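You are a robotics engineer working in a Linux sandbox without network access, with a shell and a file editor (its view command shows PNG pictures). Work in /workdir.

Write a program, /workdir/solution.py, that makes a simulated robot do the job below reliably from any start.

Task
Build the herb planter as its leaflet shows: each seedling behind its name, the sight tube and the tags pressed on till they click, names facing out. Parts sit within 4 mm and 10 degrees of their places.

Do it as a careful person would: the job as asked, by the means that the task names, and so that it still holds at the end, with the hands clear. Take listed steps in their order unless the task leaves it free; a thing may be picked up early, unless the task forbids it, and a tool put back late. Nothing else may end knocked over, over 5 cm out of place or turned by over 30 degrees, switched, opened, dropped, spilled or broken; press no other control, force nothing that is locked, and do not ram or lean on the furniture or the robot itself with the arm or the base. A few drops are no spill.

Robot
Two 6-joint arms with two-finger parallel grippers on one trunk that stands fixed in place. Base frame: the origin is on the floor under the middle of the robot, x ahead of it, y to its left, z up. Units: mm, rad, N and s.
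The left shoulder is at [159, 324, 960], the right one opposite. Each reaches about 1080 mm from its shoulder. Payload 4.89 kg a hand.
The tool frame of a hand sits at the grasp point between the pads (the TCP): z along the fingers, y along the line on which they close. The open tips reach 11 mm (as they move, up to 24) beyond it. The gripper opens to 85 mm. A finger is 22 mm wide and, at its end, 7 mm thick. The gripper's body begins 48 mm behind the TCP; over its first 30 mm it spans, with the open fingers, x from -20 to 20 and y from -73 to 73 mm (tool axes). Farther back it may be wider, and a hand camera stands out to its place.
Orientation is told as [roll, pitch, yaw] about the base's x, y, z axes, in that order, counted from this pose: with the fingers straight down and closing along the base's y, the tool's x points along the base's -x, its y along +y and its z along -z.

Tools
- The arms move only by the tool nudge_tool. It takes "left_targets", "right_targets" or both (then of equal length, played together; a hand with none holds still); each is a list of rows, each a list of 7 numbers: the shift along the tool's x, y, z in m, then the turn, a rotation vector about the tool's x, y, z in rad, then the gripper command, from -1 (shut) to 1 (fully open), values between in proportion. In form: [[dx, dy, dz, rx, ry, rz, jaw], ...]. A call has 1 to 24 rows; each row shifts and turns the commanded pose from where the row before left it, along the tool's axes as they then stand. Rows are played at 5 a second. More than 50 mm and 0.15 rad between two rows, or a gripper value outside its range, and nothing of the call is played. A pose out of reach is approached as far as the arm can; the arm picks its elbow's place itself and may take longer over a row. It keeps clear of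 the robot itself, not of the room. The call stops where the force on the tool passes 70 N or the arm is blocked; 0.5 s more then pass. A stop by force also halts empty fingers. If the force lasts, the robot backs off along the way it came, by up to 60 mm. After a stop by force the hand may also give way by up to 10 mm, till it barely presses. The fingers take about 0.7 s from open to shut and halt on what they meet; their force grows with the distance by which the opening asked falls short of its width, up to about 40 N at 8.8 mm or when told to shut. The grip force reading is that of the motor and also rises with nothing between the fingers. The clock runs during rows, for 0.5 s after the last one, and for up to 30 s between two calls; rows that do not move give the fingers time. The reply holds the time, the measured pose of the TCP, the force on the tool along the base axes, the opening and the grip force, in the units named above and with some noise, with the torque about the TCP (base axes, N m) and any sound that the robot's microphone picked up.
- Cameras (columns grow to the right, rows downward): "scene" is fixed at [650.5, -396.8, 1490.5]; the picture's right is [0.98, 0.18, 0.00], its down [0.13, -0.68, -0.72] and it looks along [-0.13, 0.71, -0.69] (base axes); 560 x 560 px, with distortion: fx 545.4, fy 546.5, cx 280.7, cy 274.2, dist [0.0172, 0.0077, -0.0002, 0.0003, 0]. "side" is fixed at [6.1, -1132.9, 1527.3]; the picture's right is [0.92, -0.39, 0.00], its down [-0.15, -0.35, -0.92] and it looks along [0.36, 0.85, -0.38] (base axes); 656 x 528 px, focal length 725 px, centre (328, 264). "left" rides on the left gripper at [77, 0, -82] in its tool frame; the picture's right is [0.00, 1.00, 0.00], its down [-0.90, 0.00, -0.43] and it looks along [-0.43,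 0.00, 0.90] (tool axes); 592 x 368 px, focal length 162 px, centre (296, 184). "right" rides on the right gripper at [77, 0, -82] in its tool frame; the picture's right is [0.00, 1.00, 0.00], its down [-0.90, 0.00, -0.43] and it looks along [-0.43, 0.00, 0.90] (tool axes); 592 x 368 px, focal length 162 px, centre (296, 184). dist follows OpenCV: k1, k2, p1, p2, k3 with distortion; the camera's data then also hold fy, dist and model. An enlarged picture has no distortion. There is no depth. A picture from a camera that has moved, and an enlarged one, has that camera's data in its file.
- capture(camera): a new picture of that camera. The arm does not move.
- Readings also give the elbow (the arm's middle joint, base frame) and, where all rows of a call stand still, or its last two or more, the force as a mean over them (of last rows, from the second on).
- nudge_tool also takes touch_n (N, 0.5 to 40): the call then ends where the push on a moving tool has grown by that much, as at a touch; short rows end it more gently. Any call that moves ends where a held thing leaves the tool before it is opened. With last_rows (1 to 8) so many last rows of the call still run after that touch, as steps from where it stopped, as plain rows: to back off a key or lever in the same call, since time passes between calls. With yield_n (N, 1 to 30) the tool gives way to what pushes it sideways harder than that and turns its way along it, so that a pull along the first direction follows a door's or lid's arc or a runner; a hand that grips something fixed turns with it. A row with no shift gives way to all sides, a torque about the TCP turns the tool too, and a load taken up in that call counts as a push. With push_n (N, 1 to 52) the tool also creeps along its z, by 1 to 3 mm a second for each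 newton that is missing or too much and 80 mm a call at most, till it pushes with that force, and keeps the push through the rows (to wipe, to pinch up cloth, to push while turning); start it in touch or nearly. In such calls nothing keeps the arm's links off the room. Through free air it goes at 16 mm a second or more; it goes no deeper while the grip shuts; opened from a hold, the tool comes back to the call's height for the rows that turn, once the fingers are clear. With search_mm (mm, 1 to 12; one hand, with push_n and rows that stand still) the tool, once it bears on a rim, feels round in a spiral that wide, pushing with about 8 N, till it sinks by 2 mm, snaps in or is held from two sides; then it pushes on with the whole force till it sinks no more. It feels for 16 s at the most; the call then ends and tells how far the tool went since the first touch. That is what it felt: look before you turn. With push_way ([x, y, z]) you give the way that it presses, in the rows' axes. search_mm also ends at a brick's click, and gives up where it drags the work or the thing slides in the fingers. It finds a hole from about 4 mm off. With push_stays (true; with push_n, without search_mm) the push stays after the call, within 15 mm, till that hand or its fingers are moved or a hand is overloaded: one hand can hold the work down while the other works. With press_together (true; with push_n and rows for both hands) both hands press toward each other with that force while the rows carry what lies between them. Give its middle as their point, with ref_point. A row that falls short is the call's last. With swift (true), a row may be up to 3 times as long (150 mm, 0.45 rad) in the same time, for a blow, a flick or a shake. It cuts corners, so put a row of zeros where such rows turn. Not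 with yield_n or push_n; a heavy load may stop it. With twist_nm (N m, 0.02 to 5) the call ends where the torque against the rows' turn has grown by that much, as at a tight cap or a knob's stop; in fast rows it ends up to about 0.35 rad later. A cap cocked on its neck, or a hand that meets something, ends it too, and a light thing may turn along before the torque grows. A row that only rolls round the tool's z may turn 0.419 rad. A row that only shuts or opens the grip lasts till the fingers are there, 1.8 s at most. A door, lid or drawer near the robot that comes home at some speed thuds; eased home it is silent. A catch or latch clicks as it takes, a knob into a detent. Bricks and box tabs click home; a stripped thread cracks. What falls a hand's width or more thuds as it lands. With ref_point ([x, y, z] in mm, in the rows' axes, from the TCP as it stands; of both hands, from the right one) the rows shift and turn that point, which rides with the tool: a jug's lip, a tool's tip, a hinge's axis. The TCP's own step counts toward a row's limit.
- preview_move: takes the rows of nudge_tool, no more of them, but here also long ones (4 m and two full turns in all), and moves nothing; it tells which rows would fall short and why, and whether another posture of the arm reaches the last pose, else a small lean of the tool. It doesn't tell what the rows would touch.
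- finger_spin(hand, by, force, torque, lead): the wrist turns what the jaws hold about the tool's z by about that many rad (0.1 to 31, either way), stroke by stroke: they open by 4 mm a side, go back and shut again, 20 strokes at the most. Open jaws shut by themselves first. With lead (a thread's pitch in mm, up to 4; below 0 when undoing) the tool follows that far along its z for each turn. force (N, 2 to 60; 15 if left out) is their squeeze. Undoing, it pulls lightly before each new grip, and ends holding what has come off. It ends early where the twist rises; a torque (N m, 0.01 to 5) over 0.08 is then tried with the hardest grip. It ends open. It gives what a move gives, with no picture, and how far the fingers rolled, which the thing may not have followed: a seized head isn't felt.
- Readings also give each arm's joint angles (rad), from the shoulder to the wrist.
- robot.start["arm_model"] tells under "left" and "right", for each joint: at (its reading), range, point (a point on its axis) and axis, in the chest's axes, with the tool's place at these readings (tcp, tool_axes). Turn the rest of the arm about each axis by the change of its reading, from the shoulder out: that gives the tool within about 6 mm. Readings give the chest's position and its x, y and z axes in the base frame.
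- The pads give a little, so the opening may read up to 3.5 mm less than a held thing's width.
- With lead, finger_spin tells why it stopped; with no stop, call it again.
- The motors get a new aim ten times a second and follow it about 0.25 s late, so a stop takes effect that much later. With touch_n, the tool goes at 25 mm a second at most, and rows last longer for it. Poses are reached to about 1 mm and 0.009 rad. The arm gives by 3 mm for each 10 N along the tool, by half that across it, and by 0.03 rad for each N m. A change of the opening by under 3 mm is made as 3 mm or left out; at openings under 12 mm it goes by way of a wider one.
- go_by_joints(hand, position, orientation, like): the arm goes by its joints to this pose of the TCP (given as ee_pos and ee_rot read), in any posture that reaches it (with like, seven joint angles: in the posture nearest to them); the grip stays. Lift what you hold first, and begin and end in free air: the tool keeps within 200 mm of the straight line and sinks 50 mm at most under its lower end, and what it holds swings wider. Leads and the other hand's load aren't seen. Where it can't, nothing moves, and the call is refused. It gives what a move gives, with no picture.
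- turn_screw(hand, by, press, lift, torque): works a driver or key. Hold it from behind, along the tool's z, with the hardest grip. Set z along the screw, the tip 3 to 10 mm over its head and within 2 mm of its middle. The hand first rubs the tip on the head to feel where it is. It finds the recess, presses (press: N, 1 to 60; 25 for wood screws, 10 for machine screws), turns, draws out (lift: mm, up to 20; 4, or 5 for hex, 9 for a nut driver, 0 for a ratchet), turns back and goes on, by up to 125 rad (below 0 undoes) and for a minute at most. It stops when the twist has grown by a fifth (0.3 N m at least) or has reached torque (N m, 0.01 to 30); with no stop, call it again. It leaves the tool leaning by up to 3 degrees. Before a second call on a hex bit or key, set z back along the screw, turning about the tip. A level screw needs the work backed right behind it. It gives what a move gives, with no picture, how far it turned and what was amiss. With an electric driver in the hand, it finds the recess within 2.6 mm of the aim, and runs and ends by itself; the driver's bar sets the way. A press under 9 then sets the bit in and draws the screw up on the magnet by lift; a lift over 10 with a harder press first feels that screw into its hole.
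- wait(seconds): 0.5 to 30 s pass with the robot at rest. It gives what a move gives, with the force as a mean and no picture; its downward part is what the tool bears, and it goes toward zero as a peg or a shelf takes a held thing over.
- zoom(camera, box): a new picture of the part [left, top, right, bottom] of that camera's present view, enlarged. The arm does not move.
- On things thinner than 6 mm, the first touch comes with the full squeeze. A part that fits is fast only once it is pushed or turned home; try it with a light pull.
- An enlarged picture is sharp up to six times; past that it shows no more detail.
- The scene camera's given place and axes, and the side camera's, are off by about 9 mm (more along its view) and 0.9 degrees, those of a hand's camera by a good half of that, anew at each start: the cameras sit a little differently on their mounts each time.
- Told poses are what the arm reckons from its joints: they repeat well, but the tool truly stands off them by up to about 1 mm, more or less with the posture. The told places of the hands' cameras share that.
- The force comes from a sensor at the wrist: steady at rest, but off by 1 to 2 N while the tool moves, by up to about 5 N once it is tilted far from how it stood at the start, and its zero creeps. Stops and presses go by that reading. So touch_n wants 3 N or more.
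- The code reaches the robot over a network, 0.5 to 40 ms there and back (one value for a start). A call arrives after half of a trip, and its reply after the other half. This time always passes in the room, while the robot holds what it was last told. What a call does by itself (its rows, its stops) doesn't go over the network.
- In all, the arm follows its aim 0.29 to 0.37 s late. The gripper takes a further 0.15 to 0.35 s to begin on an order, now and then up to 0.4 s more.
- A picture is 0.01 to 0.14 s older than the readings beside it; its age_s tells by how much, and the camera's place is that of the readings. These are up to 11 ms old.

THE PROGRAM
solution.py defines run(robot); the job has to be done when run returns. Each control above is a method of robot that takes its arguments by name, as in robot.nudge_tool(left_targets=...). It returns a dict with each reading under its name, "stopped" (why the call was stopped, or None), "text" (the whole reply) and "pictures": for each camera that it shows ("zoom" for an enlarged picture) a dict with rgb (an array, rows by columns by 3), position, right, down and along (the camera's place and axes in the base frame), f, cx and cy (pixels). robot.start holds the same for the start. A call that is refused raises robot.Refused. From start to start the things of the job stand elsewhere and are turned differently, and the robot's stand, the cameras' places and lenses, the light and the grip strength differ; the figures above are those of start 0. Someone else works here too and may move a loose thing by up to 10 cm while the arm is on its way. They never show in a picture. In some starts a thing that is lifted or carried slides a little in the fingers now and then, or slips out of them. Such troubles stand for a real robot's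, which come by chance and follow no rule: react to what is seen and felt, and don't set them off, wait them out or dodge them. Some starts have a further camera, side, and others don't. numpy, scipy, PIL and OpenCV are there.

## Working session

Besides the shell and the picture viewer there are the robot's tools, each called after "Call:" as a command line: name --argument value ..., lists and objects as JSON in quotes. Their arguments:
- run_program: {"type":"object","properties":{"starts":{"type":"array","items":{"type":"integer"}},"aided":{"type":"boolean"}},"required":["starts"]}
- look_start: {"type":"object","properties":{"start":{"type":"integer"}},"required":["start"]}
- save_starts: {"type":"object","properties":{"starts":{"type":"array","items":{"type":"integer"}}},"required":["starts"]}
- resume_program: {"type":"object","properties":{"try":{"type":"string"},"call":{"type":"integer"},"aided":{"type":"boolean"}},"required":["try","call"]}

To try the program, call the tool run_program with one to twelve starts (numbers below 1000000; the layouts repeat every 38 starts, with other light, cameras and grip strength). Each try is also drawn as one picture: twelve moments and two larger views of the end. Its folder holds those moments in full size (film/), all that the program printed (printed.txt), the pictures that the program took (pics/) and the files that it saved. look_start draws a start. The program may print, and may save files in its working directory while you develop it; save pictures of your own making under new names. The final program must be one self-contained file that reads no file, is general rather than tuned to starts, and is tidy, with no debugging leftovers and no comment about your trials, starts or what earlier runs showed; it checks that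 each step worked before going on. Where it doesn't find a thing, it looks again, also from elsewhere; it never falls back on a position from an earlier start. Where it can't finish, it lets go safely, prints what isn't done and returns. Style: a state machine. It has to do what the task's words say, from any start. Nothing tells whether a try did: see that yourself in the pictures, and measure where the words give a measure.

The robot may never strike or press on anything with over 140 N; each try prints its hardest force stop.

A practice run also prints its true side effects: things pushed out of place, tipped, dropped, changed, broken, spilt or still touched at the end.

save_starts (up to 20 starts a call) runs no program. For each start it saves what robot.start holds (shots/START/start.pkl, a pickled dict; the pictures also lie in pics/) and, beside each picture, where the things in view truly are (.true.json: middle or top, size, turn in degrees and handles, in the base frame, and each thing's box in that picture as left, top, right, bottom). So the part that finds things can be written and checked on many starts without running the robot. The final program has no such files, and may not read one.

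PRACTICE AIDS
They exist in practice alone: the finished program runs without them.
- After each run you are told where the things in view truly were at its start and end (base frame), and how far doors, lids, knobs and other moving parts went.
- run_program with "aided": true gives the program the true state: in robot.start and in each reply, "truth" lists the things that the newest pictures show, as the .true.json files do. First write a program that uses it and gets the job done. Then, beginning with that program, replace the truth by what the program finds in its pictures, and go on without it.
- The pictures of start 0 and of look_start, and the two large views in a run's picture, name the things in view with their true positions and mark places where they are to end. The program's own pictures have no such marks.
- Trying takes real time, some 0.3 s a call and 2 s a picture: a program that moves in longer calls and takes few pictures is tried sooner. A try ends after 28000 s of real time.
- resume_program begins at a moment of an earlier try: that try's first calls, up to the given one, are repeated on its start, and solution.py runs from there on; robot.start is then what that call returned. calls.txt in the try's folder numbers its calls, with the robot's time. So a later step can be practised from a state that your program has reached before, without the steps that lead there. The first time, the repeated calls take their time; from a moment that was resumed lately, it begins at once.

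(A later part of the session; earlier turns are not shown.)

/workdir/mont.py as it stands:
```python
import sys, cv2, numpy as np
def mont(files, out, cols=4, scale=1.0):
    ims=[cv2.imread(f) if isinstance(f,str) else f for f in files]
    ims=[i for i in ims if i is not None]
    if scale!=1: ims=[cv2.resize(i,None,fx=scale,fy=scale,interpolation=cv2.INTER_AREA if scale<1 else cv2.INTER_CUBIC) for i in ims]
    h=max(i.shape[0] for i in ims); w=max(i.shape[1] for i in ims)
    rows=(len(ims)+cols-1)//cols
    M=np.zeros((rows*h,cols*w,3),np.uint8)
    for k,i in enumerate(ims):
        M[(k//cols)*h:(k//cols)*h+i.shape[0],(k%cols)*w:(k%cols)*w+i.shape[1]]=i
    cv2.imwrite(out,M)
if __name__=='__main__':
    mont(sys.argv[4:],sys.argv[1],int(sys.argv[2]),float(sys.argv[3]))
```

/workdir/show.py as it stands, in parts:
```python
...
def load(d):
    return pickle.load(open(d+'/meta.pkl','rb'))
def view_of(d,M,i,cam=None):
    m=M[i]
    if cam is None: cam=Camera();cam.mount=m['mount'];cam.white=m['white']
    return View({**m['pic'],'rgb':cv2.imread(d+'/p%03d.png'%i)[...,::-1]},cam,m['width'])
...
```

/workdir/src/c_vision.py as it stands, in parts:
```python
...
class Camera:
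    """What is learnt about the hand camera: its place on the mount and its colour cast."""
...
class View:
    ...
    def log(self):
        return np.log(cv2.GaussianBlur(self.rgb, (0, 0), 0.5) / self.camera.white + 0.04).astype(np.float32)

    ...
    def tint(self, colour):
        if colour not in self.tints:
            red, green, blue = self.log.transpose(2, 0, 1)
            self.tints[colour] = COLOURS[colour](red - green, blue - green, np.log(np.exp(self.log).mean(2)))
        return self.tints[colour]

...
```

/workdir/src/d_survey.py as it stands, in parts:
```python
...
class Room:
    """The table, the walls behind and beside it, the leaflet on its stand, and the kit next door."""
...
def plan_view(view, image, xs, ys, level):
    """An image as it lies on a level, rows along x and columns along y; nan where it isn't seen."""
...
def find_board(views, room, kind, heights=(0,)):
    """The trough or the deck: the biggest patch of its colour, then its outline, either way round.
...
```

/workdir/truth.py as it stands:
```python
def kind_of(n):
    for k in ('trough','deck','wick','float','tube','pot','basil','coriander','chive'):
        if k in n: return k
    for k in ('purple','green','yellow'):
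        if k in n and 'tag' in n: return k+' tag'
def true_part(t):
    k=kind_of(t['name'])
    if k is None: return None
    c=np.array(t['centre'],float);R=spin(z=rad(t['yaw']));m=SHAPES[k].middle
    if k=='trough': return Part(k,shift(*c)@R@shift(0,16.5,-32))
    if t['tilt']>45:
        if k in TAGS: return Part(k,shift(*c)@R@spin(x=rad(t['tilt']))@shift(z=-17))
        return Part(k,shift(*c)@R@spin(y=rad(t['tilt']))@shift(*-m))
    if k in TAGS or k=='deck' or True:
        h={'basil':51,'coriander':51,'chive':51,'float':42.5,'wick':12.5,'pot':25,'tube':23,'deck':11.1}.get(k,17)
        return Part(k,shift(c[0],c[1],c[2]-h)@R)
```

Call:
run_program --starts '[4,5,9,10,11,12,16,17,18,20,21,22]' --aided true

```text
start 4: the program ran to its end; ended at 892 s after 630 calls; force stops 0; side effects: none; picture: runs/021_start4/film.png
truly, at the start (base frame, mm): planter trough middle [619.0, 378.0, 772.0], turned -90.0 degrees; planter deck middle [519.0, 395.0, 751.0], turned -90.0 degrees; felt wick middle [452.0, 511.0, 753.0], turned -114.0 degrees; herb pot middle [747.0, 646.0, 765.0], turned 32.0 degrees; basil seedling middle [609.0, 146.0, 791.0], turned -82.0 degrees; felt wick middle [446.0, 454.0, 753.0], turned 79.0 degrees; herb pot middle [546.0, 648.0, 765.0], turned 31.0 degrees; coriander seedling middle [682.0, 183.0, 791.0], turned -81.0 degrees; felt wick middle [436.0, 260.0, 753.0], turned -17.0 degrees; herb pot middle [651.0, 626.0, 765.0], turned -120.0 degrees; chive seedling middle [696.0, 81.0, 791.0], turned -90.0 degrees; water float middle [394.0, 469.0, 783.0], turned 99.0 degrees; purple name tag middle [409.0, 187.0, 748.0], turned -18.0 degrees; green name tag middle [530.0, 195.0, 757.0], turned -61.0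 degrees; yellow name tag middle [441.0, 375.0, 748.0], turned 2.0 degrees; sight tube middle [447.0, 598.0, 753.0], turned -63.0 degrees
truly, at the end (base frame, mm): planter trough middle [619.0, 378.0, 772.0], turned -90.0 degrees; planter deck middle [519.0, 395.0, 751.0], turned -90.0 degrees; felt wick middle [635.0, 406.0, 760.0], turned 52.0 degrees; herb pot middle [747.0, 646.0, 765.0], turned 32.0 degrees; basil seedling middle [609.0, 146.0, 791.0], turned -82.0 degrees; felt wick middle [647.0, 338.0, 768.0], turned 73.0 degrees; herb pot middle [546.0, 648.0, 765.0], turned 31.0 degrees; coriander seedling middle [682.0, 183.0, 791.0], turned -81.0 degrees; felt wick middle [631.0, 471.0, 772.0], turned 32.0 degrees; herb pot middle [651.0, 626.0, 765.0], turned -120.0 degrees; chive seedling middle [696.0, 81.0, 791.0], turned -90.0 degrees; water float middle [394.0, 469.0, 783.0], turned 99.0 degrees; purple name tag middle [409.0, 187.0, 748.0], turned -18.0 degrees; green name tag middle [530.0, 195.0, 757.0], turned -61.0 degrees; yellow name tag middle [441.0, 375.0, 748.0], turned 2.0 degrees; sight tube middle [447.0, 598.0, 753.0], turned -63.0 degrees
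done 2 real 1152 cpu 162

start 5: the program ran to its end; ended at 991 s after 721 calls; force stops 0; side effects: none; picture: runs/021_start5/film.png
truly, at the start (base frame, mm): planter trough middle [626.0, 384.0, 772.0], turned -88.0 degrees; planter deck middle [519.0, 345.0, 751.0], turned -90.0 degrees; felt wick middle [600.0, 639.0, 753.0], turned -175.0 degrees; herb pot middle [760.0, 598.0, 765.0], turned -19.0 degrees; basil seedling middle [592.0, 38.0, 791.0], turned -156.0 degrees; felt wick middle [415.0, 93.0, 753.0], turned -92.0 degrees; herb pot middle [680.0, 573.0, 765.0], turned -90.0 degrees; coriander seedling middle [660.0, 155.0, 791.0], turned -101.0 degrees; felt wick middle [394.0, 515.0, 753.0], turned 169.0 degrees; herb pot middle [536.0, 608.0, 765.0], turned 67.0 degrees; chive seedling middle [589.0, 165.0, 791.0], turned -102.0 degrees; water float middle [457.0, 601.0, 783.0], turned 164.0 degrees; purple name tag middle [453.0, 220.0, 757.0], turned -110.0 degrees; green name tag middle [517.0, 106.0, 757.0], turned -116.0 degrees; yellow name tag middle [407.0, 305.0, 748.0], turned -130.0 degrees; sight tube middle [493.0, 523.0, 753.0], turned -35.0 degrees
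truly, at the end (base frame, mm): planter trough middle [626.0, 384.0, 772.0], turned -88.0 degrees; planter deck middle [519.0, 345.0, 751.0], turned -90.0 degrees; felt wick middle [642.0, 412.0, 760.0], turned 72.0 degrees; herb pot middle [760.0, 598.0, 765.0], turned -19.0 degrees; basil seedling middle [592.0, 38.0, 791.0], turned -156.0 degrees; felt wick middle [639.0, 478.0, 760.0], turned -35.0 degrees; herb pot middle [680.0, 573.0, 765.0], turned -90.0 degrees; coriander seedling middle [660.0, 155.0, 791.0], turned -101.0 degrees; felt wick middle [565.0, 438.0, 756.0], turned 58.0 degrees; herb pot middle [536.0, 608.0, 765.0], turned 67.0 degrees; chive seedling middle [589.0, 165.0, 791.0], turned -102.0 degrees; water float middle [457.0, 601.0, 783.0], turned 164.0 degrees; purple name tag middle [453.0, 220.0, 757.0], turned -110.0 degrees; green name tag middle [517.0, 106.0, 757.0], turned -116.0 degrees; yellow name tag middle [407.0, 305.0, 748.0], turned -130.0 degrees; sight tube middle [493.0, 523.0, 753.0], turned -35.0 degrees
done 2 real 1284 cpu 167

start 9: the program ran to its end; ended at 713 s after 501 calls; force stops 0; side effects: none; picture: runs/021_start9/film.png
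truly, at the start (base frame, mm): planter trough middle [641.0, 365.0, 772.0], turned -90.0 degrees; planter deck middle [518.0, 320.0, 751.0], turned -86.0 degrees; felt wick middle [426.0, 648.0, 753.0], turned 111.0 degrees; herb pot middle [656.0, 626.0, 765.0], turned -97.0 degrees; basil seedling middle [566.0, 125.0, 791.0], turned 161.0 degrees; felt wick middle [388.0, 44.0, 753.0], turned -90.0 degrees; herb pot middle [835.0, 597.0, 765.0], turned 110.0 degrees; coriander seedling middle [698.0, 128.0, 791.0], turned -56.0 degrees; felt wick middle [413.0, 415.0, 753.0], turned -19.0 degrees; herb pot middle [638.0, 548.0, 765.0], turned -76.0 degrees; chive seedling middle [610.0, 43.0, 791.0], turned -76.0 degrees; water float middle [495.0, 603.0, 783.0], turned -167.0 degrees; purple name tag middle [433.0, 136.0, 757.0], turned -66.0 degrees; green name tag middle [487.0, 85.0, 757.0], turned -70.0 degrees; yellow name tag middle [397.0, 242.0, 757.0], turned -123.0 degrees; sight tube middle [542.0, 573.0, 753.0], turned -97.0 degrees
truly, at the end (base frame, mm): planter trough middle [641.0, 365.0, 772.0], turned -90.0 degrees; planter deck middle [518.0, 320.0, 751.0], turned -86.0 degrees; felt wick middle [658.0, 392.0, 760.0], turned 51.0 degrees; herb pot middle [656.0, 626.0, 765.0], turned -97.0 degrees; basil seedling middle [566.0, 125.0, 791.0], turned 161.0 degrees; felt wick middle [388.0, 44.0, 753.0], turned -90.0 degrees; herb pot middle [835.0, 597.0, 765.0], turned 110.0 degrees; coriander seedling middle [698.0, 128.0, 791.0], turned -56.0 degrees; felt wick middle [657.0, 459.0, 760.0], turned -2.0 degrees; herb pot middle [638.0, 548.0, 765.0], turned -76.0 degrees; chive seedling middle [610.0, 43.0, 791.0], turned -76.0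 degrees; water float middle [495.0, 603.0, 783.0], turned -167.0 degrees; purple name tag middle [433.0, 136.0, 757.0], turned -66.0 degrees; green name tag middle [487.0, 85.0, 757.0], turned -70.0 degrees; yellow name tag middle [397.0, 242.0, 757.0], turned -123.0 degrees; sight tube middle [542.0, 573.0, 753.0], turned -97.0 degrees
done 2 real 979 cpu 122

start 10: the program ran to its end; ended at 829 s after 574 calls; force stops 0; side effects: none; picture: runs/021_start10/film.png
truly, at the start (base frame, mm): planter trough middle [738.0, 289.0, 772.0], turned -92.0 degrees; planter deck middle [631.0, 297.0, 751.0], turned -90.0 degrees; felt wick middle [488.0, 475.0, 753.0], turned -168.0 degrees; herb pot middle [722.0, 578.0, 765.0], turned -91.0 degrees; basil seedling middle [584.0, 0.0, 791.0], turned -69.0 degrees; felt wick middle [656.0, 482.0, 753.0], turned -119.0 degrees; herb pot middle [776.0, 498.0, 765.0], turned -115.0 degrees; coriander seedling middle [757.0, 83.0, 791.0], turned 32.0 degrees; felt wick middle [488.0, 205.0, 753.0], turned 170.0 degrees; herb pot middle [615.0, 580.0, 765.0], turned 30.0 degrees; chive seedling middle [861.0, 22.0, 791.0], turned -77.0 degrees; water float middle [547.0, 424.0, 783.0], turned -77.0 degrees; purple name tag middle [555.0, 186.0, 748.0], turned 39.0 degrees; green name tag middle [682.0, 45.0, 748.0], turned -103.0 degrees; yellow name tag middle [522.0, 278.0, 748.0], turned -133.0 degrees; sight tube middle [602.0, 479.0, 753.0], turned 1.0 degrees
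truly, at the end (base frame, mm): planter trough middle [738.0, 289.0, 772.0], turned -92.0 degrees; planter deck middle [631.0, 297.0, 751.0], turned -90.0 degrees; felt wick middle [756.0, 316.0, 760.0], turned 146.0 degrees; herb pot middle [722.0, 578.0, 765.0], turned -91.0 degrees; basil seedling middle [584.0, 0.0, 791.0], turned -69.0 degrees; felt wick middle [737.0, 285.0, 757.0], turned 178.0 degrees; herb pot middle [776.0, 498.0, 765.0], turned -115.0 degrees; coriander seedling middle [757.0, 83.0, 791.0], turned 32.0 degrees; felt wick middle [758.0, 382.0, 760.0], turned -145.0 degrees; herb pot middle [615.0, 580.0, 765.0], turned 30.0 degrees; chive seedling middle [861.0, 22.0, 791.0], turned -77.0 degrees; water float middle [547.0, 424.0, 783.0], turned -77.0 degrees; purple name tag middle [555.0, 186.0, 748.0], turned 39.0 degrees; green name tag middle [682.0, 45.0, 748.0], turned -103.0 degrees; yellow name tag middle [522.0, 278.0, 748.0], turned -133.0 degrees; sight tube middle [602.0, 479.0, 753.0], turned 1.0 degrees
done 2 real 1162 cpu 157

start 11: the program ran to its end; ended at 1893 s after 1341 calls; force stops 0; side effects: none; picture: runs/021_start11/film.png
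truly, at the start (base frame, mm): planter trough middle [663.0, 385.0, 772.0], turned -95.0 degrees; planter deck middle [534.0, 401.0, 751.0], turned -86.0 degrees; felt wick middle [579.0, 690.0, 753.0], turned -51.0 degrees; herb pot middle [653.0, 670.0, 765.0], turned -78.0 degrees; basil seedling middle [559.0, 95.0, 791.0], turned -100.0 degrees; felt wick middle [429.0, 468.0, 753.0], turned -70.0 degrees; herb pot middle [667.0, 578.0, 765.0], turned -70.0 degrees; coriander seedling middle [700.0, 182.0, 791.0], turned -84.0 degrees; felt wick middle [512.0, 637.0, 753.0], turned 136.0 degrees; herb pot middle [578.0, 583.0, 765.0], turned 104.0 degrees; chive seedling middle [764.0, 123.0, 791.0], turned -93.0 degrees; water float middle [396.0, 410.0, 783.0], turned -96.0 degrees; purple name tag middle [414.0, 271.0, 748.0], turned 102.0 degrees; green name tag middle [469.0, 141.0, 748.0], turned 15.0 degrees; yellow name tag middle [449.0, 347.0, 748.0], turned 129.0 degrees; sight tube middle [418.0, 588.0, 763.0], turned -120.0 degrees
truly, at the end (base frame, mm): planter trough middle [665.0, 387.0, 772.0], turned -94.0 degrees; planter deck middle [682.0, 385.0, 809.0], turned -94.0 degrees; felt wick middle [679.0, 348.0, 760.0], turned -128.0 degrees; herb pot middle [679.0, 346.0, 798.0], turned 175.0 degrees; basil seedling middle [685.0, 412.0, 828.0], turned -30.0 degrees; felt wick middle [688.0, 479.0, 760.0], turned -55.0 degrees; herb pot middle [685.0, 413.0, 798.0], turned -75.0 degrees; coriander seedling middle [700.0, 182.0, 791.0], turned -84.0 degrees; felt wick middle [683.0, 414.0, 760.0], turned 87.0 degrees; herb pot middle [687.0, 478.0, 798.0], turned 100.0 degrees; chive seedling middle [764.0, 123.0, 791.0], turned -93.0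 degrees; water float middle [675.0, 284.0, 790.0], turned -115.0 degrees; purple name tag middle [414.0, 271.0, 748.0], turned 102.0 degrees; green name tag middle [469.0, 141.0, 748.0], turned 15.0 degrees; yellow name tag middle [449.0, 347.0, 748.0], turned 129.0 degrees; sight tube middle [675.0, 283.0, 835.0], turned 117.0 degrees
done 9 real 2188 cpu 186

start 12: the program ran to its end; ended at 449 s after 393 calls; force stops 0; side effects: none; picture: runs/021_start12/film.png
truly, at the start (base frame, mm): planter trough middle [640.0, 335.0, 772.0], turned -99.0 degrees; planter deck middle [519.0, 345.0, 751.0], turned -90.0 degrees; felt wick middle [450.0, 300.0, 753.0], turned 59.0 degrees; herb pot middle [737.0, 634.0, 765.0], turned -112.0 degrees; basil seedling middle [569.0, 92.0, 791.0], turned -31.0 degrees; felt wick middle [389.0, 591.0, 753.0], turned 172.0 degrees; herb pot middle [695.0, 530.0, 765.0], turned -92.0 degrees; coriander seedling middle [687.0, 143.0, 791.0], turned -111.0 degrees; felt wick middle [589.0, 521.0, 753.0], turned 90.0 degrees; herb pot middle [436.0, 445.0, 765.0], turned -121.0 degrees; chive seedling middle [724.0, 76.0, 791.0], turned -2.0 degrees; water float middle [520.0, 568.0, 783.0], turned -40.0 degrees; purple name tag middle [451.0, 98.0, 748.0], turned 90.0 degrees; green name tag middle [443.0, 163.0, 757.0], turned -74.0 degrees; yellow name tag middle [390.0, 322.0, 757.0], turned -106.0 degrees; sight tube middle [610.0, 631.0, 753.0], turned 96.0 degrees
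truly, at the end (base frame, mm): planter trough middle [640.0, 335.0, 772.0], turned -99.0 degrees; planter deck middle [519.0, 345.0, 751.0], turned -90.0 degrees; felt wick middle [450.0, 300.0, 753.0], turned 59.0 degrees; herb pot middle [737.0, 634.0, 765.0], turned -112.0 degrees; basil seedling middle [569.0, 92.0, 791.0], turned -31.0 degrees; felt wick middle [389.0, 591.0, 753.0], turned 172.0 degrees; herb pot middle [695.0, 530.0, 765.0], turned -92.0 degrees; coriander seedling middle [687.0, 143.0, 791.0], turned -111.0 degrees; felt wick middle [589.0, 521.0, 753.0], turned 90.0 degrees; herb pot middle [436.0, 445.0, 765.0], turned -121.0 degrees; chive seedling middle [724.0, 76.0, 791.0], turned -2.0 degrees; water float middle [520.0, 568.0, 783.0], turned -40.0 degrees; purple name tag middle [451.0, 98.0, 748.0], turned 90.0 degrees; green name tag middle [443.0, 163.0, 757.0], turned -74.0 degrees; yellow name tag middle [390.0, 322.0, 757.0], turned -106.0 degrees; sight tube middle [610.0, 631.0, 753.0], turned 96.0 degrees
done 0 real 539 cpu 16

start 16: the program ran to its end; ended at 1584 s after 1116 calls; force stops 0; side effects: none; picture: runs/021_start16/film.png
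truly, at the start (base frame, mm): planter trough middle [627.0, 335.0, 772.0], turned -94.0 degrees; planter deck middle [519.0, 295.0, 751.0], turned -90.0 degrees; felt wick middle [446.0, 285.0, 753.0], turned 58.0 degrees; herb pot middle [415.0, 594.0, 765.0], turned -159.0 degrees; basil seedling middle [586.0, 115.0, 791.0], turned -67.0 degrees; felt wick middle [404.0, 522.0, 753.0], turned -33.0 degrees; herb pot middle [622.0, 583.0, 765.0], turned -90.0 degrees; coriander seedling middle [671.0, 133.0, 791.0], turned -119.0 degrees; felt wick middle [739.0, 577.0, 753.0], turned -25.0 degrees; herb pot middle [434.0, 435.0, 765.0], turned 159.0 degrees; chive seedling middle [697.0, -16.0, 791.0], turned -97.0 degrees; water float middle [629.0, 517.0, 783.0], turned 90.0 degrees; purple name tag middle [431.0, 149.0, 748.0], turned -161.0 degrees; green name tag middle [466.0, 56.0, 748.0], turned 88.0 degrees; yellow name tag middle [437.0, 219.0, 748.0], turned 145.0 degrees; sight tube middle [520.0, 551.0, 753.0], turned -46.0 degrees
truly, at the end (base frame, mm): planter trough middle [627.0, 335.0, 772.0], turned -94.0 degrees; planter deck middle [644.0, 334.0, 809.0], turned -94.0 degrees; felt wick middle [650.0, 428.0, 760.0], turned 87.0 degrees; herb pot middle [645.0, 362.0, 798.0], turned 168.0 degrees; basil seedling middle [650.0, 428.0, 828.0], turned 12.0 degrees; felt wick middle [646.0, 362.0, 760.0], turned -1.0 degrees; herb pot middle [642.0, 297.0, 798.0], turned 178.0 degrees; coriander seedling middle [644.0, 361.0, 828.0], turned 55.0 degrees; felt wick middle [641.0, 296.0, 760.0], turned 106.0 degrees; herb pot middle [651.0, 428.0, 798.0], turned 155.0 degrees; chive seedling middle [642.0, 297.0, 828.0], turned 67.0 degrees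; water float middle [637.0, 233.0, 790.0], turned 160.0 degrees; purple name tag middle [595.0, 432.0, 767.0], turned -94.0 degrees; green name tag middle [591.0, 366.0, 767.0], turned -94.0 degrees; yellow name tag middle [586.0, 300.0, 767.0], turned -94.0 degrees; sight tube middle [637.0, 233.0, 835.0], turned -166.0 degrees
done 15 real 1965 cpu 144

start 17: the program ran to its end; ended at 1372 s after 1017 calls; force stops 0; side effects: none; picture: runs/021_start17/film.png
truly, at the start (base frame, mm): planter trough middle [642.0, 357.0, 772.0], turned -82.0 degrees; planter deck middle [522.0, 304.0, 751.0], turned -92.0 degrees; felt wick middle [529.0, 483.0, 753.0], turned -162.0 degrees; herb pot middle [811.0, 580.0, 765.0], turned -147.0 degrees; basil seedling middle [506.0, 10.0, 791.0], turned 73.0 degrees; felt wick middle [404.0, 98.0, 753.0], turned 43.0 degrees; herb pot middle [581.0, 587.0, 765.0], turned -50.0 degrees; coriander seedling middle [664.0, 95.0, 791.0], turned -109.0 degrees; felt wick middle [513.0, 103.0, 753.0], turned -22.0 degrees; herb pot middle [405.0, 546.0, 765.0], turned 60.0 degrees; chive seedling middle [655.0, 6.0, 791.0], turned -80.0 degrees; water float middle [390.0, 331.0, 783.0], turned -89.0 degrees; purple name tag middle [441.0, 186.0, 748.0], turned 174.0 degrees; green name tag middle [450.0, 84.0, 757.0], turned -81.0 degrees; yellow name tag middle [431.0, 265.0, 748.0], turned 40.0 degrees; sight tube middle [442.0, 416.0, 753.0], turned -133.0 degrees
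truly, at the end (base frame, mm): planter trough middle [642.0, 358.0, 772.0], turned -82.0 degrees; planter deck middle [658.0, 360.0, 809.0], turned -83.0 degrees; felt wick middle [654.0, 387.0, 760.0], turned 171.0 degrees; herb pot middle [664.0, 322.0, 798.0], turned -4.0 degrees; basil seedling middle [647.0, 452.0, 828.0], turned 81.0 degrees; felt wick middle [645.0, 453.0, 760.0], turned 106.0 degrees; herb pot middle [654.0, 386.0, 798.0], turned 63.0 degrees; coriander seedling middle [653.0, 386.0, 828.0], turned -11.0 degrees; felt wick middle [658.0, 305.0, 757.0], turned 168.0 degrees; herb pot middle [646.0, 452.0, 798.0], turned 18.0 degrees; chive seedling middle [664.0, 321.0, 828.0], turned -162.0 degrees; water float middle [671.0, 258.0, 790.0], turned -7.0 degrees; purple name tag middle [591.0, 446.0, 767.0], turned -82.0 degrees; green name tag middle [600.0, 380.0, 767.0], turned -83.0 degrees; yellow name tag middle [608.0, 315.0, 767.0], turned -83.0 degrees; sight tube middle [671.0, 258.0, 835.0], turned -24.0 degrees
done 15 real 1720 cpu 135

start 18: the program ran to its end; ended at 1686 s after 1118 calls; force stops 0; side effects: none; picture: runs/021_start18/film.png
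truly, at the start (base frame, mm): planter trough middle [765.0, 358.0, 772.0], turned -92.0 degrees; planter deck middle [635.0, 326.0, 751.0], turned -93.0 degrees; felt wick middle [583.0, 613.0, 753.0], turned 172.0 degrees; herb pot middle [804.0, 621.0, 765.0], turned -13.0 degrees; basil seedling middle [716.0, 56.0, 791.0], turned -93.0 degrees; felt wick middle [484.0, 633.0, 753.0], turned -92.0 degrees; herb pot middle [794.0, 546.0, 765.0], turned -94.0 degrees; coriander seedling middle [765.0, 145.0, 791.0], turned -94.0 degrees; felt wick middle [672.0, 657.0, 753.0], turned -16.0 degrees; herb pot middle [709.0, 595.0, 765.0], turned 176.0 degrees; chive seedling middle [640.0, 62.0, 791.0], turned -83.0 degrees; water float middle [553.0, 400.0, 783.0], turned 2.0 degrees; purple name tag middle [551.0, 215.0, 748.0], turned 12.0 degrees; green name tag middle [552.0, 120.0, 748.0], turned 82.0 degrees; yellow name tag middle [524.0, 287.0, 748.0], turned 114.0 degrees; sight tube middle [513.0, 456.0, 753.0], turned 98.0 degrees
truly, at the end (base frame, mm): planter trough middle [765.0, 358.0, 772.0], turned -92.0 degrees; planter deck middle [635.0, 326.0, 751.0], turned -93.0 degrees; felt wick middle [785.0, 452.0, 760.0], turned 79.0 degrees; herb pot middle [804.0, 621.0, 765.0], turned -13.0 degrees; basil seedling middle [716.0, 56.0, 791.0], turned -93.0 degrees; felt wick middle [633.0, 352.0, 753.0], turned -141.0 degrees; herb pot middle [794.0, 546.0, 765.0], turned -94.0 degrees; coriander seedling middle [765.0, 145.0, 791.0], turned -94.0 degrees; felt wick middle [672.0, 657.0, 753.0], turned -16.0 degrees; herb pot middle [709.0, 595.0, 765.0], turned 176.0 degrees; chive seedling middle [640.0, 62.0, 791.0], turned -83.0 degrees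; water float middle [553.0, 400.0, 783.0], turned 2.0 degrees; purple name tag middle [551.0, 215.0, 748.0], turned 12.0 degrees; green name tag middle [552.0, 120.0, 748.0], turned 82.0 degrees; yellow name tag middle [524.0, 287.0, 748.0], turned 114.0 degrees; sight tube middle [513.0, 456.0, 753.0], turned 98.0 degrees
done 1 real 1906 cpu 252

start 20: the program ran to its end; ended at 1843 s after 1289 calls; force stops 0; side effects: none; picture: runs/021_start20/film.png
truly, at the start (base frame, mm): planter trough middle [631.0, 371.0, 772.0], turned -95.0 degrees; planter deck middle [519.0, 345.0, 751.0], turned -90.0 degrees; felt wick middle [380.0, 472.0, 753.0], turned -128.0 degrees; herb pot middle [418.0, 622.0, 765.0], turned -154.0 degrees; basil seedling middle [542.0, 98.0, 791.0], turned 144.0 degrees; felt wick middle [452.0, 349.0, 753.0], turned -11.0 degrees; herb pot middle [559.0, 663.0, 765.0], turned -38.0 degrees; coriander seedling middle [590.0, 176.0, 791.0], turned -116.0 degrees; felt wick middle [390.0, 131.0, 753.0], turned 112.0 degrees; herb pot middle [626.0, 575.0, 765.0], turned -113.0 degrees; chive seedling middle [642.0, 96.0, 791.0], turned 42.0 degrees; water float middle [523.0, 564.0, 783.0], turned 168.0 degrees; purple name tag middle [453.0, 200.0, 757.0], turned -109.0 degrees; green name tag middle [477.0, 113.0, 757.0], turned -97.0 degrees; yellow name tag middle [437.0, 296.0, 748.0], turned 0.0 degrees; sight tube middle [462.0, 522.0, 753.0], turned 150.0 degrees
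truly, at the end (base frame, mm): planter trough middle [630.0, 371.0, 772.0], turned -95.0 degrees; planter deck middle [647.0, 369.0, 809.0], turned -95.0 degrees; felt wick middle [649.0, 397.0, 760.0], turned -73.0 degrees; herb pot middle [418.0, 622.0, 765.0], turned -154.0 degrees; basil seedling middle [542.0, 98.0, 791.0], turned 144.0 degrees; felt wick middle [644.0, 331.0, 760.0], turned -46.0 degrees; herb pot middle [559.0, 663.0, 765.0], turned -38.0 degrees; coriander seedling middle [590.0, 176.0, 791.0], turned -116.0 degrees; felt wick middle [655.0, 463.0, 760.0], turned 161.0 degrees; herb pot middle [626.0, 575.0, 765.0], turned -113.0 degrees; chive seedling middle [642.0, 96.0, 791.0], turned 42.0 degrees; water float middle [637.0, 268.0, 790.0], turned 135.0 degrees; purple name tag middle [453.0, 200.0, 757.0], turned -109.0 degrees; green name tag middle [477.0, 113.0, 757.0], turned -97.0 degrees; yellow name tag middle [437.0, 296.0, 748.0], turned 0.0 degrees; sight tube middle [637.0, 268.0, 836.0], turned 179.0 degrees
done 5 real 2143 cpu 284

start 21: the program ran to its end; ended at 1212 s after 713 calls; force stops 0; side effects: none; picture: runs/021_start21/film.png
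truly, at the start (base frame, mm): planter trough middle [581.0, 395.0, 772.0], turned -90.0 degrees; planter deck middle [448.0, 354.0, 751.0], turned -92.0 degrees; felt wick middle [443.0, 516.0, 753.0], turned -106.0 degrees; herb pot middle [574.0, 664.0, 765.0], turned -85.0 degrees; basil seedling middle [546.0, 84.0, 791.0], turned -82.0 degrees; felt wick middle [333.0, 695.0, 753.0], turned -20.0 degrees; herb pot middle [727.0, 669.0, 765.0], turned -89.0 degrees; coriander seedling middle [596.0, 169.0, 791.0], turned -90.0 degrees; felt wick middle [466.0, 187.0, 753.0], turned -121.0 degrees; herb pot middle [533.0, 584.0, 765.0], turned -54.0 degrees; chive seedling middle [697.0, 123.0, 791.0], turned -76.0 degrees; water float middle [660.0, 339.0, 783.0], turned 13.0 degrees; purple name tag middle [377.0, 238.0, 748.0], turned 76.0 degrees; green name tag middle [382.0, 161.0, 757.0], turned -113.0 degrees; yellow name tag middle [336.0, 366.0, 757.0], turned -114.0 degrees; sight tube middle [416.0, 579.0, 753.0], turned -32.0 degrees
truly, at the end (base frame, mm): planter trough middle [580.0, 395.0, 772.0], turned -90.0 degrees; planter deck middle [448.0, 354.0, 751.0], turned -92.0 degrees; felt wick middle [606.0, 449.0, 760.0], turned -27.0 degrees; herb pot middle [574.0, 664.0, 765.0], turned -85.0 degrees; basil seedling middle [546.0, 84.0, 791.0], turned -82.0 degrees; felt wick middle [333.0, 695.0, 753.0], turned -20.0 degrees; herb pot middle [727.0, 669.0, 765.0], turned -89.0 degrees; coriander seedling middle [596.0, 169.0, 791.0], turned -90.0 degrees; felt wick middle [597.0, 489.0, 760.0], turned -44.0 degrees; herb pot middle [533.0, 584.0, 765.0], turned -54.0 degrees; chive seedling middle [524.0, 264.0, 791.0], turned -136.0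 degrees; water float middle [660.0, 339.0, 783.0], turned 13.0 degrees; purple name tag middle [377.0, 238.0, 748.0], turned 76.0 degrees; green name tag middle [382.0, 161.0, 757.0], turned -113.0 degrees; yellow name tag middle [336.0, 366.0, 757.0], turned -114.0 degrees; sight tube middle [416.0, 579.0, 753.0], turned -32.0 degrees
done 1 real 1435 cpu 171

start 22: the program ran to its end; ended at 2008 s after 1269 calls; force stops 0; side effects: none; picture: runs/021_start22/film.png
truly, at the start (base frame, mm): planter trough middle [688.0, 404.0, 772.0], turned -97.0 degrees; planter deck middle [559.0, 398.0, 751.0], turned -91.0 degrees; felt wick middle [478.0, 576.0, 753.0], turned 126.0 degrees; herb pot middle [802.0, 665.0, 765.0], turned 10.0 degrees; basil seedling middle [632.0, 191.0, 791.0], turned -57.0 degrees; felt wick middle [483.0, 359.0, 753.0], turned -22.0 degrees; herb pot middle [556.0, 572.0, 765.0], turned 93.0 degrees; coriander seedling middle [704.0, 208.0, 791.0], turned -82.0 degrees; felt wick middle [430.0, 528.0, 753.0], turned 133.0 degrees; herb pot middle [678.0, 626.0, 765.0], turned -40.0 degrees; chive seedling middle [715.0, 122.0, 791.0], turned -115.0 degrees; water float middle [723.0, 695.0, 783.0], turned 156.0 degrees; purple name tag middle [476.0, 208.0, 748.0], turned -5.0 degrees; green name tag middle [635.0, 123.0, 757.0], turned -92.0 degrees; yellow name tag middle [450.0, 429.0, 757.0], turned -98.0 degrees; sight tube middle [564.0, 693.0, 763.0], turned -89.0 degrees
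truly, at the end (base frame, mm): planter trough middle [688.0, 404.0, 772.0], turned -97.0 degrees; planter deck middle [704.0, 402.0, 809.0], turned -97.0 degrees; felt wick middle [708.0, 430.0, 760.0], turned 73.0 degrees; herb pot middle [802.0, 665.0, 765.0], turned 10.0 degrees; basil seedling middle [632.0, 191.0, 791.0], turned -57.0 degrees; felt wick middle [715.0, 496.0, 760.0], turned -79.0 degrees; herb pot middle [556.0, 572.0, 765.0], turned 93.0 degrees; coriander seedling middle [704.0, 208.0, 791.0], turned -82.0 degrees; felt wick middle [699.0, 365.0, 760.0], turned 105.0 degrees; herb pot middle [678.0, 626.0, 765.0], turned -40.0 degrees; chive seedling middle [715.0, 122.0, 791.0], turned -115.0 degrees; water float middle [692.0, 300.0, 790.0], turned 78.0 degrees; purple name tag middle [476.0, 208.0, 748.0], turned -5.0 degrees; green name tag middle [635.0, 123.0, 757.0], turned -92.0 degrees; yellow name tag middle [450.0, 429.0, 757.0], turned -98.0 degrees; sight tube middle [695.0, 284.0, 838.0], turned -167.0 degrees
done 5 real 2357 cpu 371
```

```bash
cd /workdir; cat > sd.sh <<'EOF'
# drop summary: sd.sh 021 [n]
for d in runs/$1_start$3*; do echo "== $d $(grep -ac 'is in place' $d/log.txt)"; grep -a '^\*\*\|fallen\|  sweep\|Error' $d/log.txt | grep -av 'found 16\|None cpu' | sed 's/setback in //' | cut -c1-150 | head -${2:-14}; done
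EOF
for n in 12 4 5 9 10; do bash sd.sh 021 13 $n; done
```

```text
== runs/021_start12 0
** 59 s survey: the trough or the deck isn't in sight
** 113 s survey: the trough or the deck isn't in sight
** 167 s survey: the trough or the deck isn't in sight
** 222 s survey: the trough or the deck isn't in sight
** 277 s survey: the trough or the deck isn't in sight
** 331 s survey: the trough or the deck isn't in sight
** 386 s survey: the trough or the deck isn't in sight
** 440 s survey: the trough or the deck isn't in sight
** 440 s not done: wick, wick, wick, float, deck, tube, pot, pot, pot, basil, coriander, chive, purple tag, green tag, yellow tag
== runs/021_start4 2
** DROP wick 1.00 [-94.  -0.  65.]
** 160 s carry: the wick slipped
  sweep ['wick'] []
** 259 s the wick is in place
** 312 s the wick is in place
** DROP wick 0.84 [ 37.   0. 108.]
** 342 s carry: the wick slipped
  sweep ['wick'] []
  fallen? p51..54 wick [636. 340.] 0.90 at [648. 338. 767.] tilt 121 err [ 0.8 -0.3 -0.8] a109.0 cpu 4
** 482 s choose: no way to take the wick
  sweep [] []
** 545 s choose: no way to take the wick
  sweep [] []
== runs/021_start5 2
** DROP wick 0.66 [-118.  -53.  141.]
** 159 s carry: the wick slipped
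  sweep ['wick'] [('wick', np.float64(0.77), [545.0, 511.0, 752.0])]
** 275 s the wick is in place
** DROP wick 0.58 [-70. -30. 132.]
** 307 s carry: the wick slipped
  sweep ['wick'] []
  fallen? p48..51 wick [610. 452.] 0.62 at [565. 440. 754.] tilt 117 err [-0.3  1.7 -2.3] a52.9 cpu 2
** 534 s the wick is in place
** 534 s choose: no way to take the wick
  sweep [] []
** 588 s choose: no way to take the wick
  sweep [] []
== runs/021_start9 2
** 182 s the wick is in place
** 234 s the wick is in place
** 234 s choose: no way to take the wick
  sweep [] []
** 292 s choose: no way to take the wick
  sweep [] []
** 360 s choose: no way to take the wick
  sweep [] []
** 427 s choose: no way to take the wick
  sweep [] []
** 493 s choose: no way to take the wick
  sweep [] []
** 561 s choose: no way to take the wick
== runs/021_start10 2
** 183 s the wick is in place
** 233 s the wick is in place
** DROP wick 0.88 [ 38.   0. 109.]
** 263 s carry: the wick slipped
  sweep ['wick'] [('wick', np.float64(0.42), [673.0, 315.0, 751.0])]
  fallen? p42..45 wick [673. 315.] 0.70 at [738. 286. 758.] tilt 113 err [0.6 0.8 0.6] a90.8 cpu 4
** 410 s choose: no way to take the wick
  sweep [] []
** 474 s choose: no way to take the wick
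  sweep [] []
** 540 s choose: no way to take the wick
  sweep [] []
** 607 s choose: no way to take the wick
```

```bash
cd /workdir && for n in 11 16 17 18 20 21 22; do bash sd.sh 021 200 $n | grep -av 'is in place\|sweep \[\] \|slipped' | awk '{k=$0; sub(/^\*\* [0-9]+ s /,"",k); if(k!=p) print; p=k}' | head -16; done
```

```text
== runs/021_start11 9
** DROP deck 0.90 [   0. -110.  126.]
** DROP basil 0.87 [-77.   2. 183.]
  sweep ['basil'] []
** 909 s search_closely: no basil in sight
  sweep ['basil'] []
** 1123 s search_closely: no basil in sight
  sweep ['basil'] []
** 1331 s search_closely: no basil in sight
  sweep ['basil'] []
** 1544 s search_closely: no basil in sight
  sweep ['basil'] []
** 1760 s search_closely: no basil in sight
** 1816 s search: the planter isn't in sight
** 1877 s not done: basil, coriander, chive, purple tag, green tag, yellow tag
== runs/021_start16 15
** DROP wick 0.83 [-20. -13. 173.]
  sweep ['wick'] []
  fallen? p36..39 wick [632. 356.] 0.92 at [648. 323. 759.] tilt 0 err [-0.2  1.1 -1.4] cpu 1
** DROP wick 1.00 [38. -0. 65.]
  sweep ['wick'] []
** DROP basil 1.00 [-94.  -0. 138.]
  sweep ['basil'] []
** DROP coriander 1.00 [-28.  -0. 138.]
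  sweep ['coriander'] []
** DROP chive 0.62 [147.  54. 189.]
  sweep ['chive'] [('chive', np.float64(0.9), [694.0, 167.0, 767.0])]
** 1576 s the planter is built
== runs/021_start17 15
** DROP wick 1.00 [-28.  -0.  66.]
  sweep ['wick'] []
** DROP wick 1.00 [38.  1. 66.]
  sweep ['wick'] []
** DROP pot 1.00 [-94.   0. 124.]
  sweep ['pot'] []
** DROP pot 1.00 [-28.   0. 124.]
  sweep ['pot'] []
** DROP purple tag 0.60 [  3. -59. 135.]
  sweep ['purple tag'] [('purple tag', np.float64(0.93), [533.0, 300.0, 749.0])]
** 1365 s the planter is built
== runs/021_start18 1
** 102 s found 15 parts
  sweep ['wick'] []
** DROP wick 0.69 [   6. -130.  195.]
  sweep ['wick'] [('wick', np.float64(0.53), [771.0, 507.0, 751.0])]
** 668 s choose: no way to take the wick
  sweep ['wick'] []
** 859 s choose: no way to take the wick
  sweep ['wick'] []
** 1045 s choose: no way to take the wick
  sweep ['wick'] []
** 1232 s choose: no way to take the wick
  sweep ['wick'] []
** 1426 s choose: no way to take the wick
  sweep ['wick'] []
  fallen? p168..171 wick [778. 340.] 0.50 at [833. 406. 788.] tilt 76 err [ 48.3 -45.8  28.1] a76.4 cpu 5
== runs/021_start20 5
** DROP wick 1.00 [-94.  -0.  65.]
  sweep ['wick'] []
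** miss wick
** DROP tube 1.00 [102.   0. 144.]
  sweep ['tube'] []
  fallen? p85..88 tube [626. 306.] 0.51 at [635. 277. 879.] tilt 24 err [-1.6  8.8 43.2] cpu 6
** 737 s approach: the tube isn't where it was
  sweep ['tube'] []
** 918 s search_closely: no tube in sight
  sweep ['tube'] []
** 1095 s search_closely: no tube in sight
  sweep ['tube'] []
** 1278 s search_closely: no tube in sight
  sweep ['tube'] []
** 1465 s search_closely: no tube in sight
== runs/021_start21 1
** DROP wick 0.78 [-35.  -7. 131.]
  sweep ['wick'] []
  fallen? p36..39 wick [590. 430.] 0.92 at [606. 449. 760.] tilt 180 err [ 0.4 -0.3 -0.3] a0.1 cpu 1
** 1206 s not done: wick, wick, float, deck, tube, pot, pot, pot, basil, coriander, chive, purple tag, green tag, yellow tag
== runs/021_start22 5
** 103 s found 15 parts
  sweep ['yellow tag'] [('yellow tag', np.float64(0.46), [450.0, 429.0, 757.0])]
  fallen? p22..25 yellow tag [450. 429.] 0.72 at [450. 429. 757.] tilt 0 err [-0.1  0.  -0.4] a179.7 cpu 13
** DROP float 1.00 [102.  -1.  84.]
  sweep ['float'] []
** DROP tube 1.00 [102.   0. 143.]
  sweep ['tube'] []
** 798 s search_closely: no tube in sight
  sweep ['tube'] []
** 1001 s search_closely: no tube in sight
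  sweep ['tube'] []
** 1198 s search_closely: no tube in sight
  sweep ['tube'] []
** 1397 s search_closely: no tube in sight
  sweep ['tube'] []
```

```bash
cd /workdir && cat > t_b12.py <<'EOF'
import sys
exec(open('show.py').read().split("if __name__")[0])
for d in sorted(glob.glob('runs/021_start*'))+sorted(glob.glob('runs/020_start*')):
    M=load(d)
    cam=Camera();cam.white=M[1]['white']
    views=[view_of(d,M,i,cam) for i in range(1,9)]
    r=M[1]['room'];room=Room(*r[:3]);out=[]
    _s=search;rec=[]
    def search(views,shape,poses,offsets,slack,others=()):
        r=_s(views,shape,poses,offsets,slack,others);rec.append(round(float(r[0]),2));return r
    for k in('trough','deck'):
        rec.clear();b=find_board(views,room,k);out.append((k,b is not None,list(rec)))
    search=_s
    print(d[5:],out)
EOF
python3 t_b12.py; python3 show.py 021_12 1 2 5 6 raw cols=2
```

```text
021_start10 [('trough', True, [0.59, 0.52, 0.32, 0.96, 0.96, 0.77]), ('deck', True, [0.87, 0.88, 0.44, 0.99, 0.99, 0.72])]
021_start11 [('trough', True, [0.5, 0.42, 0.33, 0.97, 0.97, 0.81]), ('deck', True, [0.99, 0.99, 0.69, 0.91, 0.93, 0.44])]
021_start12 [('trough', False, [0.13, 0.11, 0.17, 0.14, 0.14, 0.15]), ('deck', True, [0.98, 0.99, 0.7, 0.89, 0.88, 0.49])]
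021_start16 [('trough', True, [0.44, 0.45, 0.51, 0.93, 0.94, 0.8]), ('deck', True, [0.96, 0.9, 0.65, 0.9, 0.9, 0.4])]
021_start17 [('trough', True, [0.93, 0.91, 0.64, 0.5, 0.49, 0.5]), ('deck', True, [0.94, 0.95, 0.43, 0.94, 0.96, 0.59])]
021_start18 [('trough', True, [0.92, 0.93, 0.78, 0.51, 0.48, 0.32]), ('deck', True, [0.91, 0.89, 0.47, 0.96, 0.99, 0.68])]
021_start20 [('trough', True, [0.93, 0.94, 0.7, 0.5, 0.47, 0.25]), ('deck', True, [0.96, 0.96, 0.56, 0.88, 0.86, 0.37])]
021_start21 [('trough', True, [0.97, 0.98, 0.74, 0.56, 0.58, 0.32]), ('deck', True, [0.94, 0.96, 0.62, 1.0, 0.99, 0.7])]
021_start22 [('trough', True, [0.48, 0.47, 0.24, 0.93, 0.96, 0.69]), ('deck', True, [0.96, 0.94, 0.56, 0.86, 0.9, 0.4])]
021_start4 [('trough', True, [0.96, 0.96, 0.67, 0.48, 0.47, 0.52]), ('deck', True, [0.99, 0.98, 0.52, 0.96, 0.94, 0.4])]
021_start5 [('trough', True, [0.95, 0.94, 0.9, 0.47, 0.51, 0.33]), ('deck', True, [0.97, 0.99, 0.8, 0.86, 0.88, 0.51])]
021_start9 [('trough', True, [0.96, 0.97, 0.82, 0.51, 0.51, 0.27]), ('deck', True, [1.0, 1.0, 0.71, 0.88, 0.88, 0.44])]
020_start0 [('trough', True, [0.52, 0.52, 0.67, 0.98, 0.94, 0.9]), ('deck', True, [0.93, 0.9, 0.53, 0.99, 0.99, 0.85])]
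020_start14 [('trough', True, [0.95, 0.95, 0.77, 0.5, 0.54, 0.33]), ('deck', True, [1.0, 0.99, 0.73, 0.89, 0.88, 0.44])]
020_start2 [('trough', True, [0.93, 0.97, 0.7, 0.46, 0.32, 0.26]), ('deck', True, [0.92, 0.91, 0.49, 0.85, 0.87, 0.41])]
020_start3 [('trough', True, [0.96, 0.96, 0.85, 0.61, 0.61, 0.33]), ('deck', True, [0.98, 0.94, 0.64, 0.87, 0.91, 0.42])]
020_start30 [('trough', True, [0.94, 0.96, 0.76, 0.5, 0.46, 0.28]), ('deck', True, [0.96, 0.99, 0.71, 0.9, 0.88, 0.47])]
020_start32 [('trough', True, [0.99, 0.98, 0.82, 0.57, 0.57, 0.37]), ('deck', True, [0.99, 0.99, 0.7, 0.87, 0.85, 0.43])]
020_start33 [('trough', True, [0.79, 0.76, 0.72, 0.52, 0.55, 0.35]), ('deck', True, [0.92, 0.89, 0.64, 0.81, 0.76, 0.51])]
020_start34 [('trough', True, [0.58, 0.62, 0.33, 0.98, 0.98, 0.88]), ('deck', True, [0.92, 0.87, 0.52, 1.0, 0.99, 0.81])]
020_start36 [('trough', True, [0.52, 0.45, 0.29, 0.97, 0.98, 0.78]), ('deck', True, [0.94, 0.93, 0.63, 0.99, 0.99, 0.72])]
020_start6 [('trough', True, [0.97, 0.96, 0.74, 0.61, 0.6, 0.32]), ('deck', True, [0.97, 0.96, 0.48, 0.86, 0.85, 0.3])]
020_start7 [('trough', True, [0.96, 0.97, 0.88, 0.52, 0.55, 0.37]), ('deck', True, [0.99, 0.97, 0.79, 0.89, 0.86, 0.51])]
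020_start8 [('trough', True, [0.89, 0.95, 0.66, 0.58, 0.54, 0.37]), ('deck', True, [0.96, 0.96, 0.8, 0.85, 0.84, 0.52])]
```

View /workdir/v/a.png

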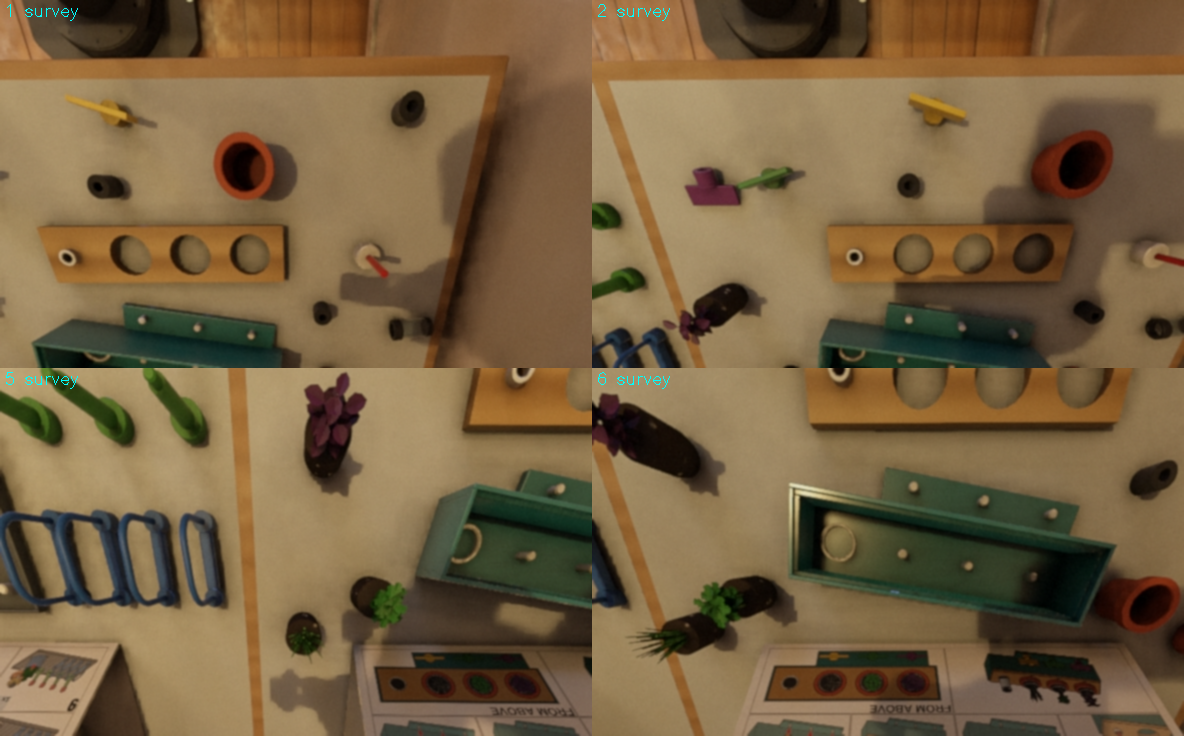

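```bash
cd /workdir && cat > t_b13.py <<'EOF'
import sys
exec(open('show.py').read().split("if __name__")[0])
d='runs/021_start12';M=load(d)
cam=Camera();cam.white=M[1]['white'];print(cam.white,M[1]['room'][:3])
views=[view_of(d,M,i,cam) for i in range(1,9)]
room=Room(*M[1]['room'][:3])
xs, ys = room.front + np.arange(18, 400, 3.0), room.left - np.arange(18, 690, 3.0)
layers = np.nan_to_num([plan_view(view, view.tint('teal'), xs, ys, 772) for view in views])
ims=[cv2.cvtColor((l*255).astype(np.uint8),cv2.COLOR_GRAY2BGR) for l in [*layers,layers.max(0)]]
mont(ims,'v/a.png',3,1.5)
EOF
python3 t_b13.py
```

```text
[149.68944 119.14672  81.6371 ] (np.float64(341.0), np.float64(688.0), 740.0)
```

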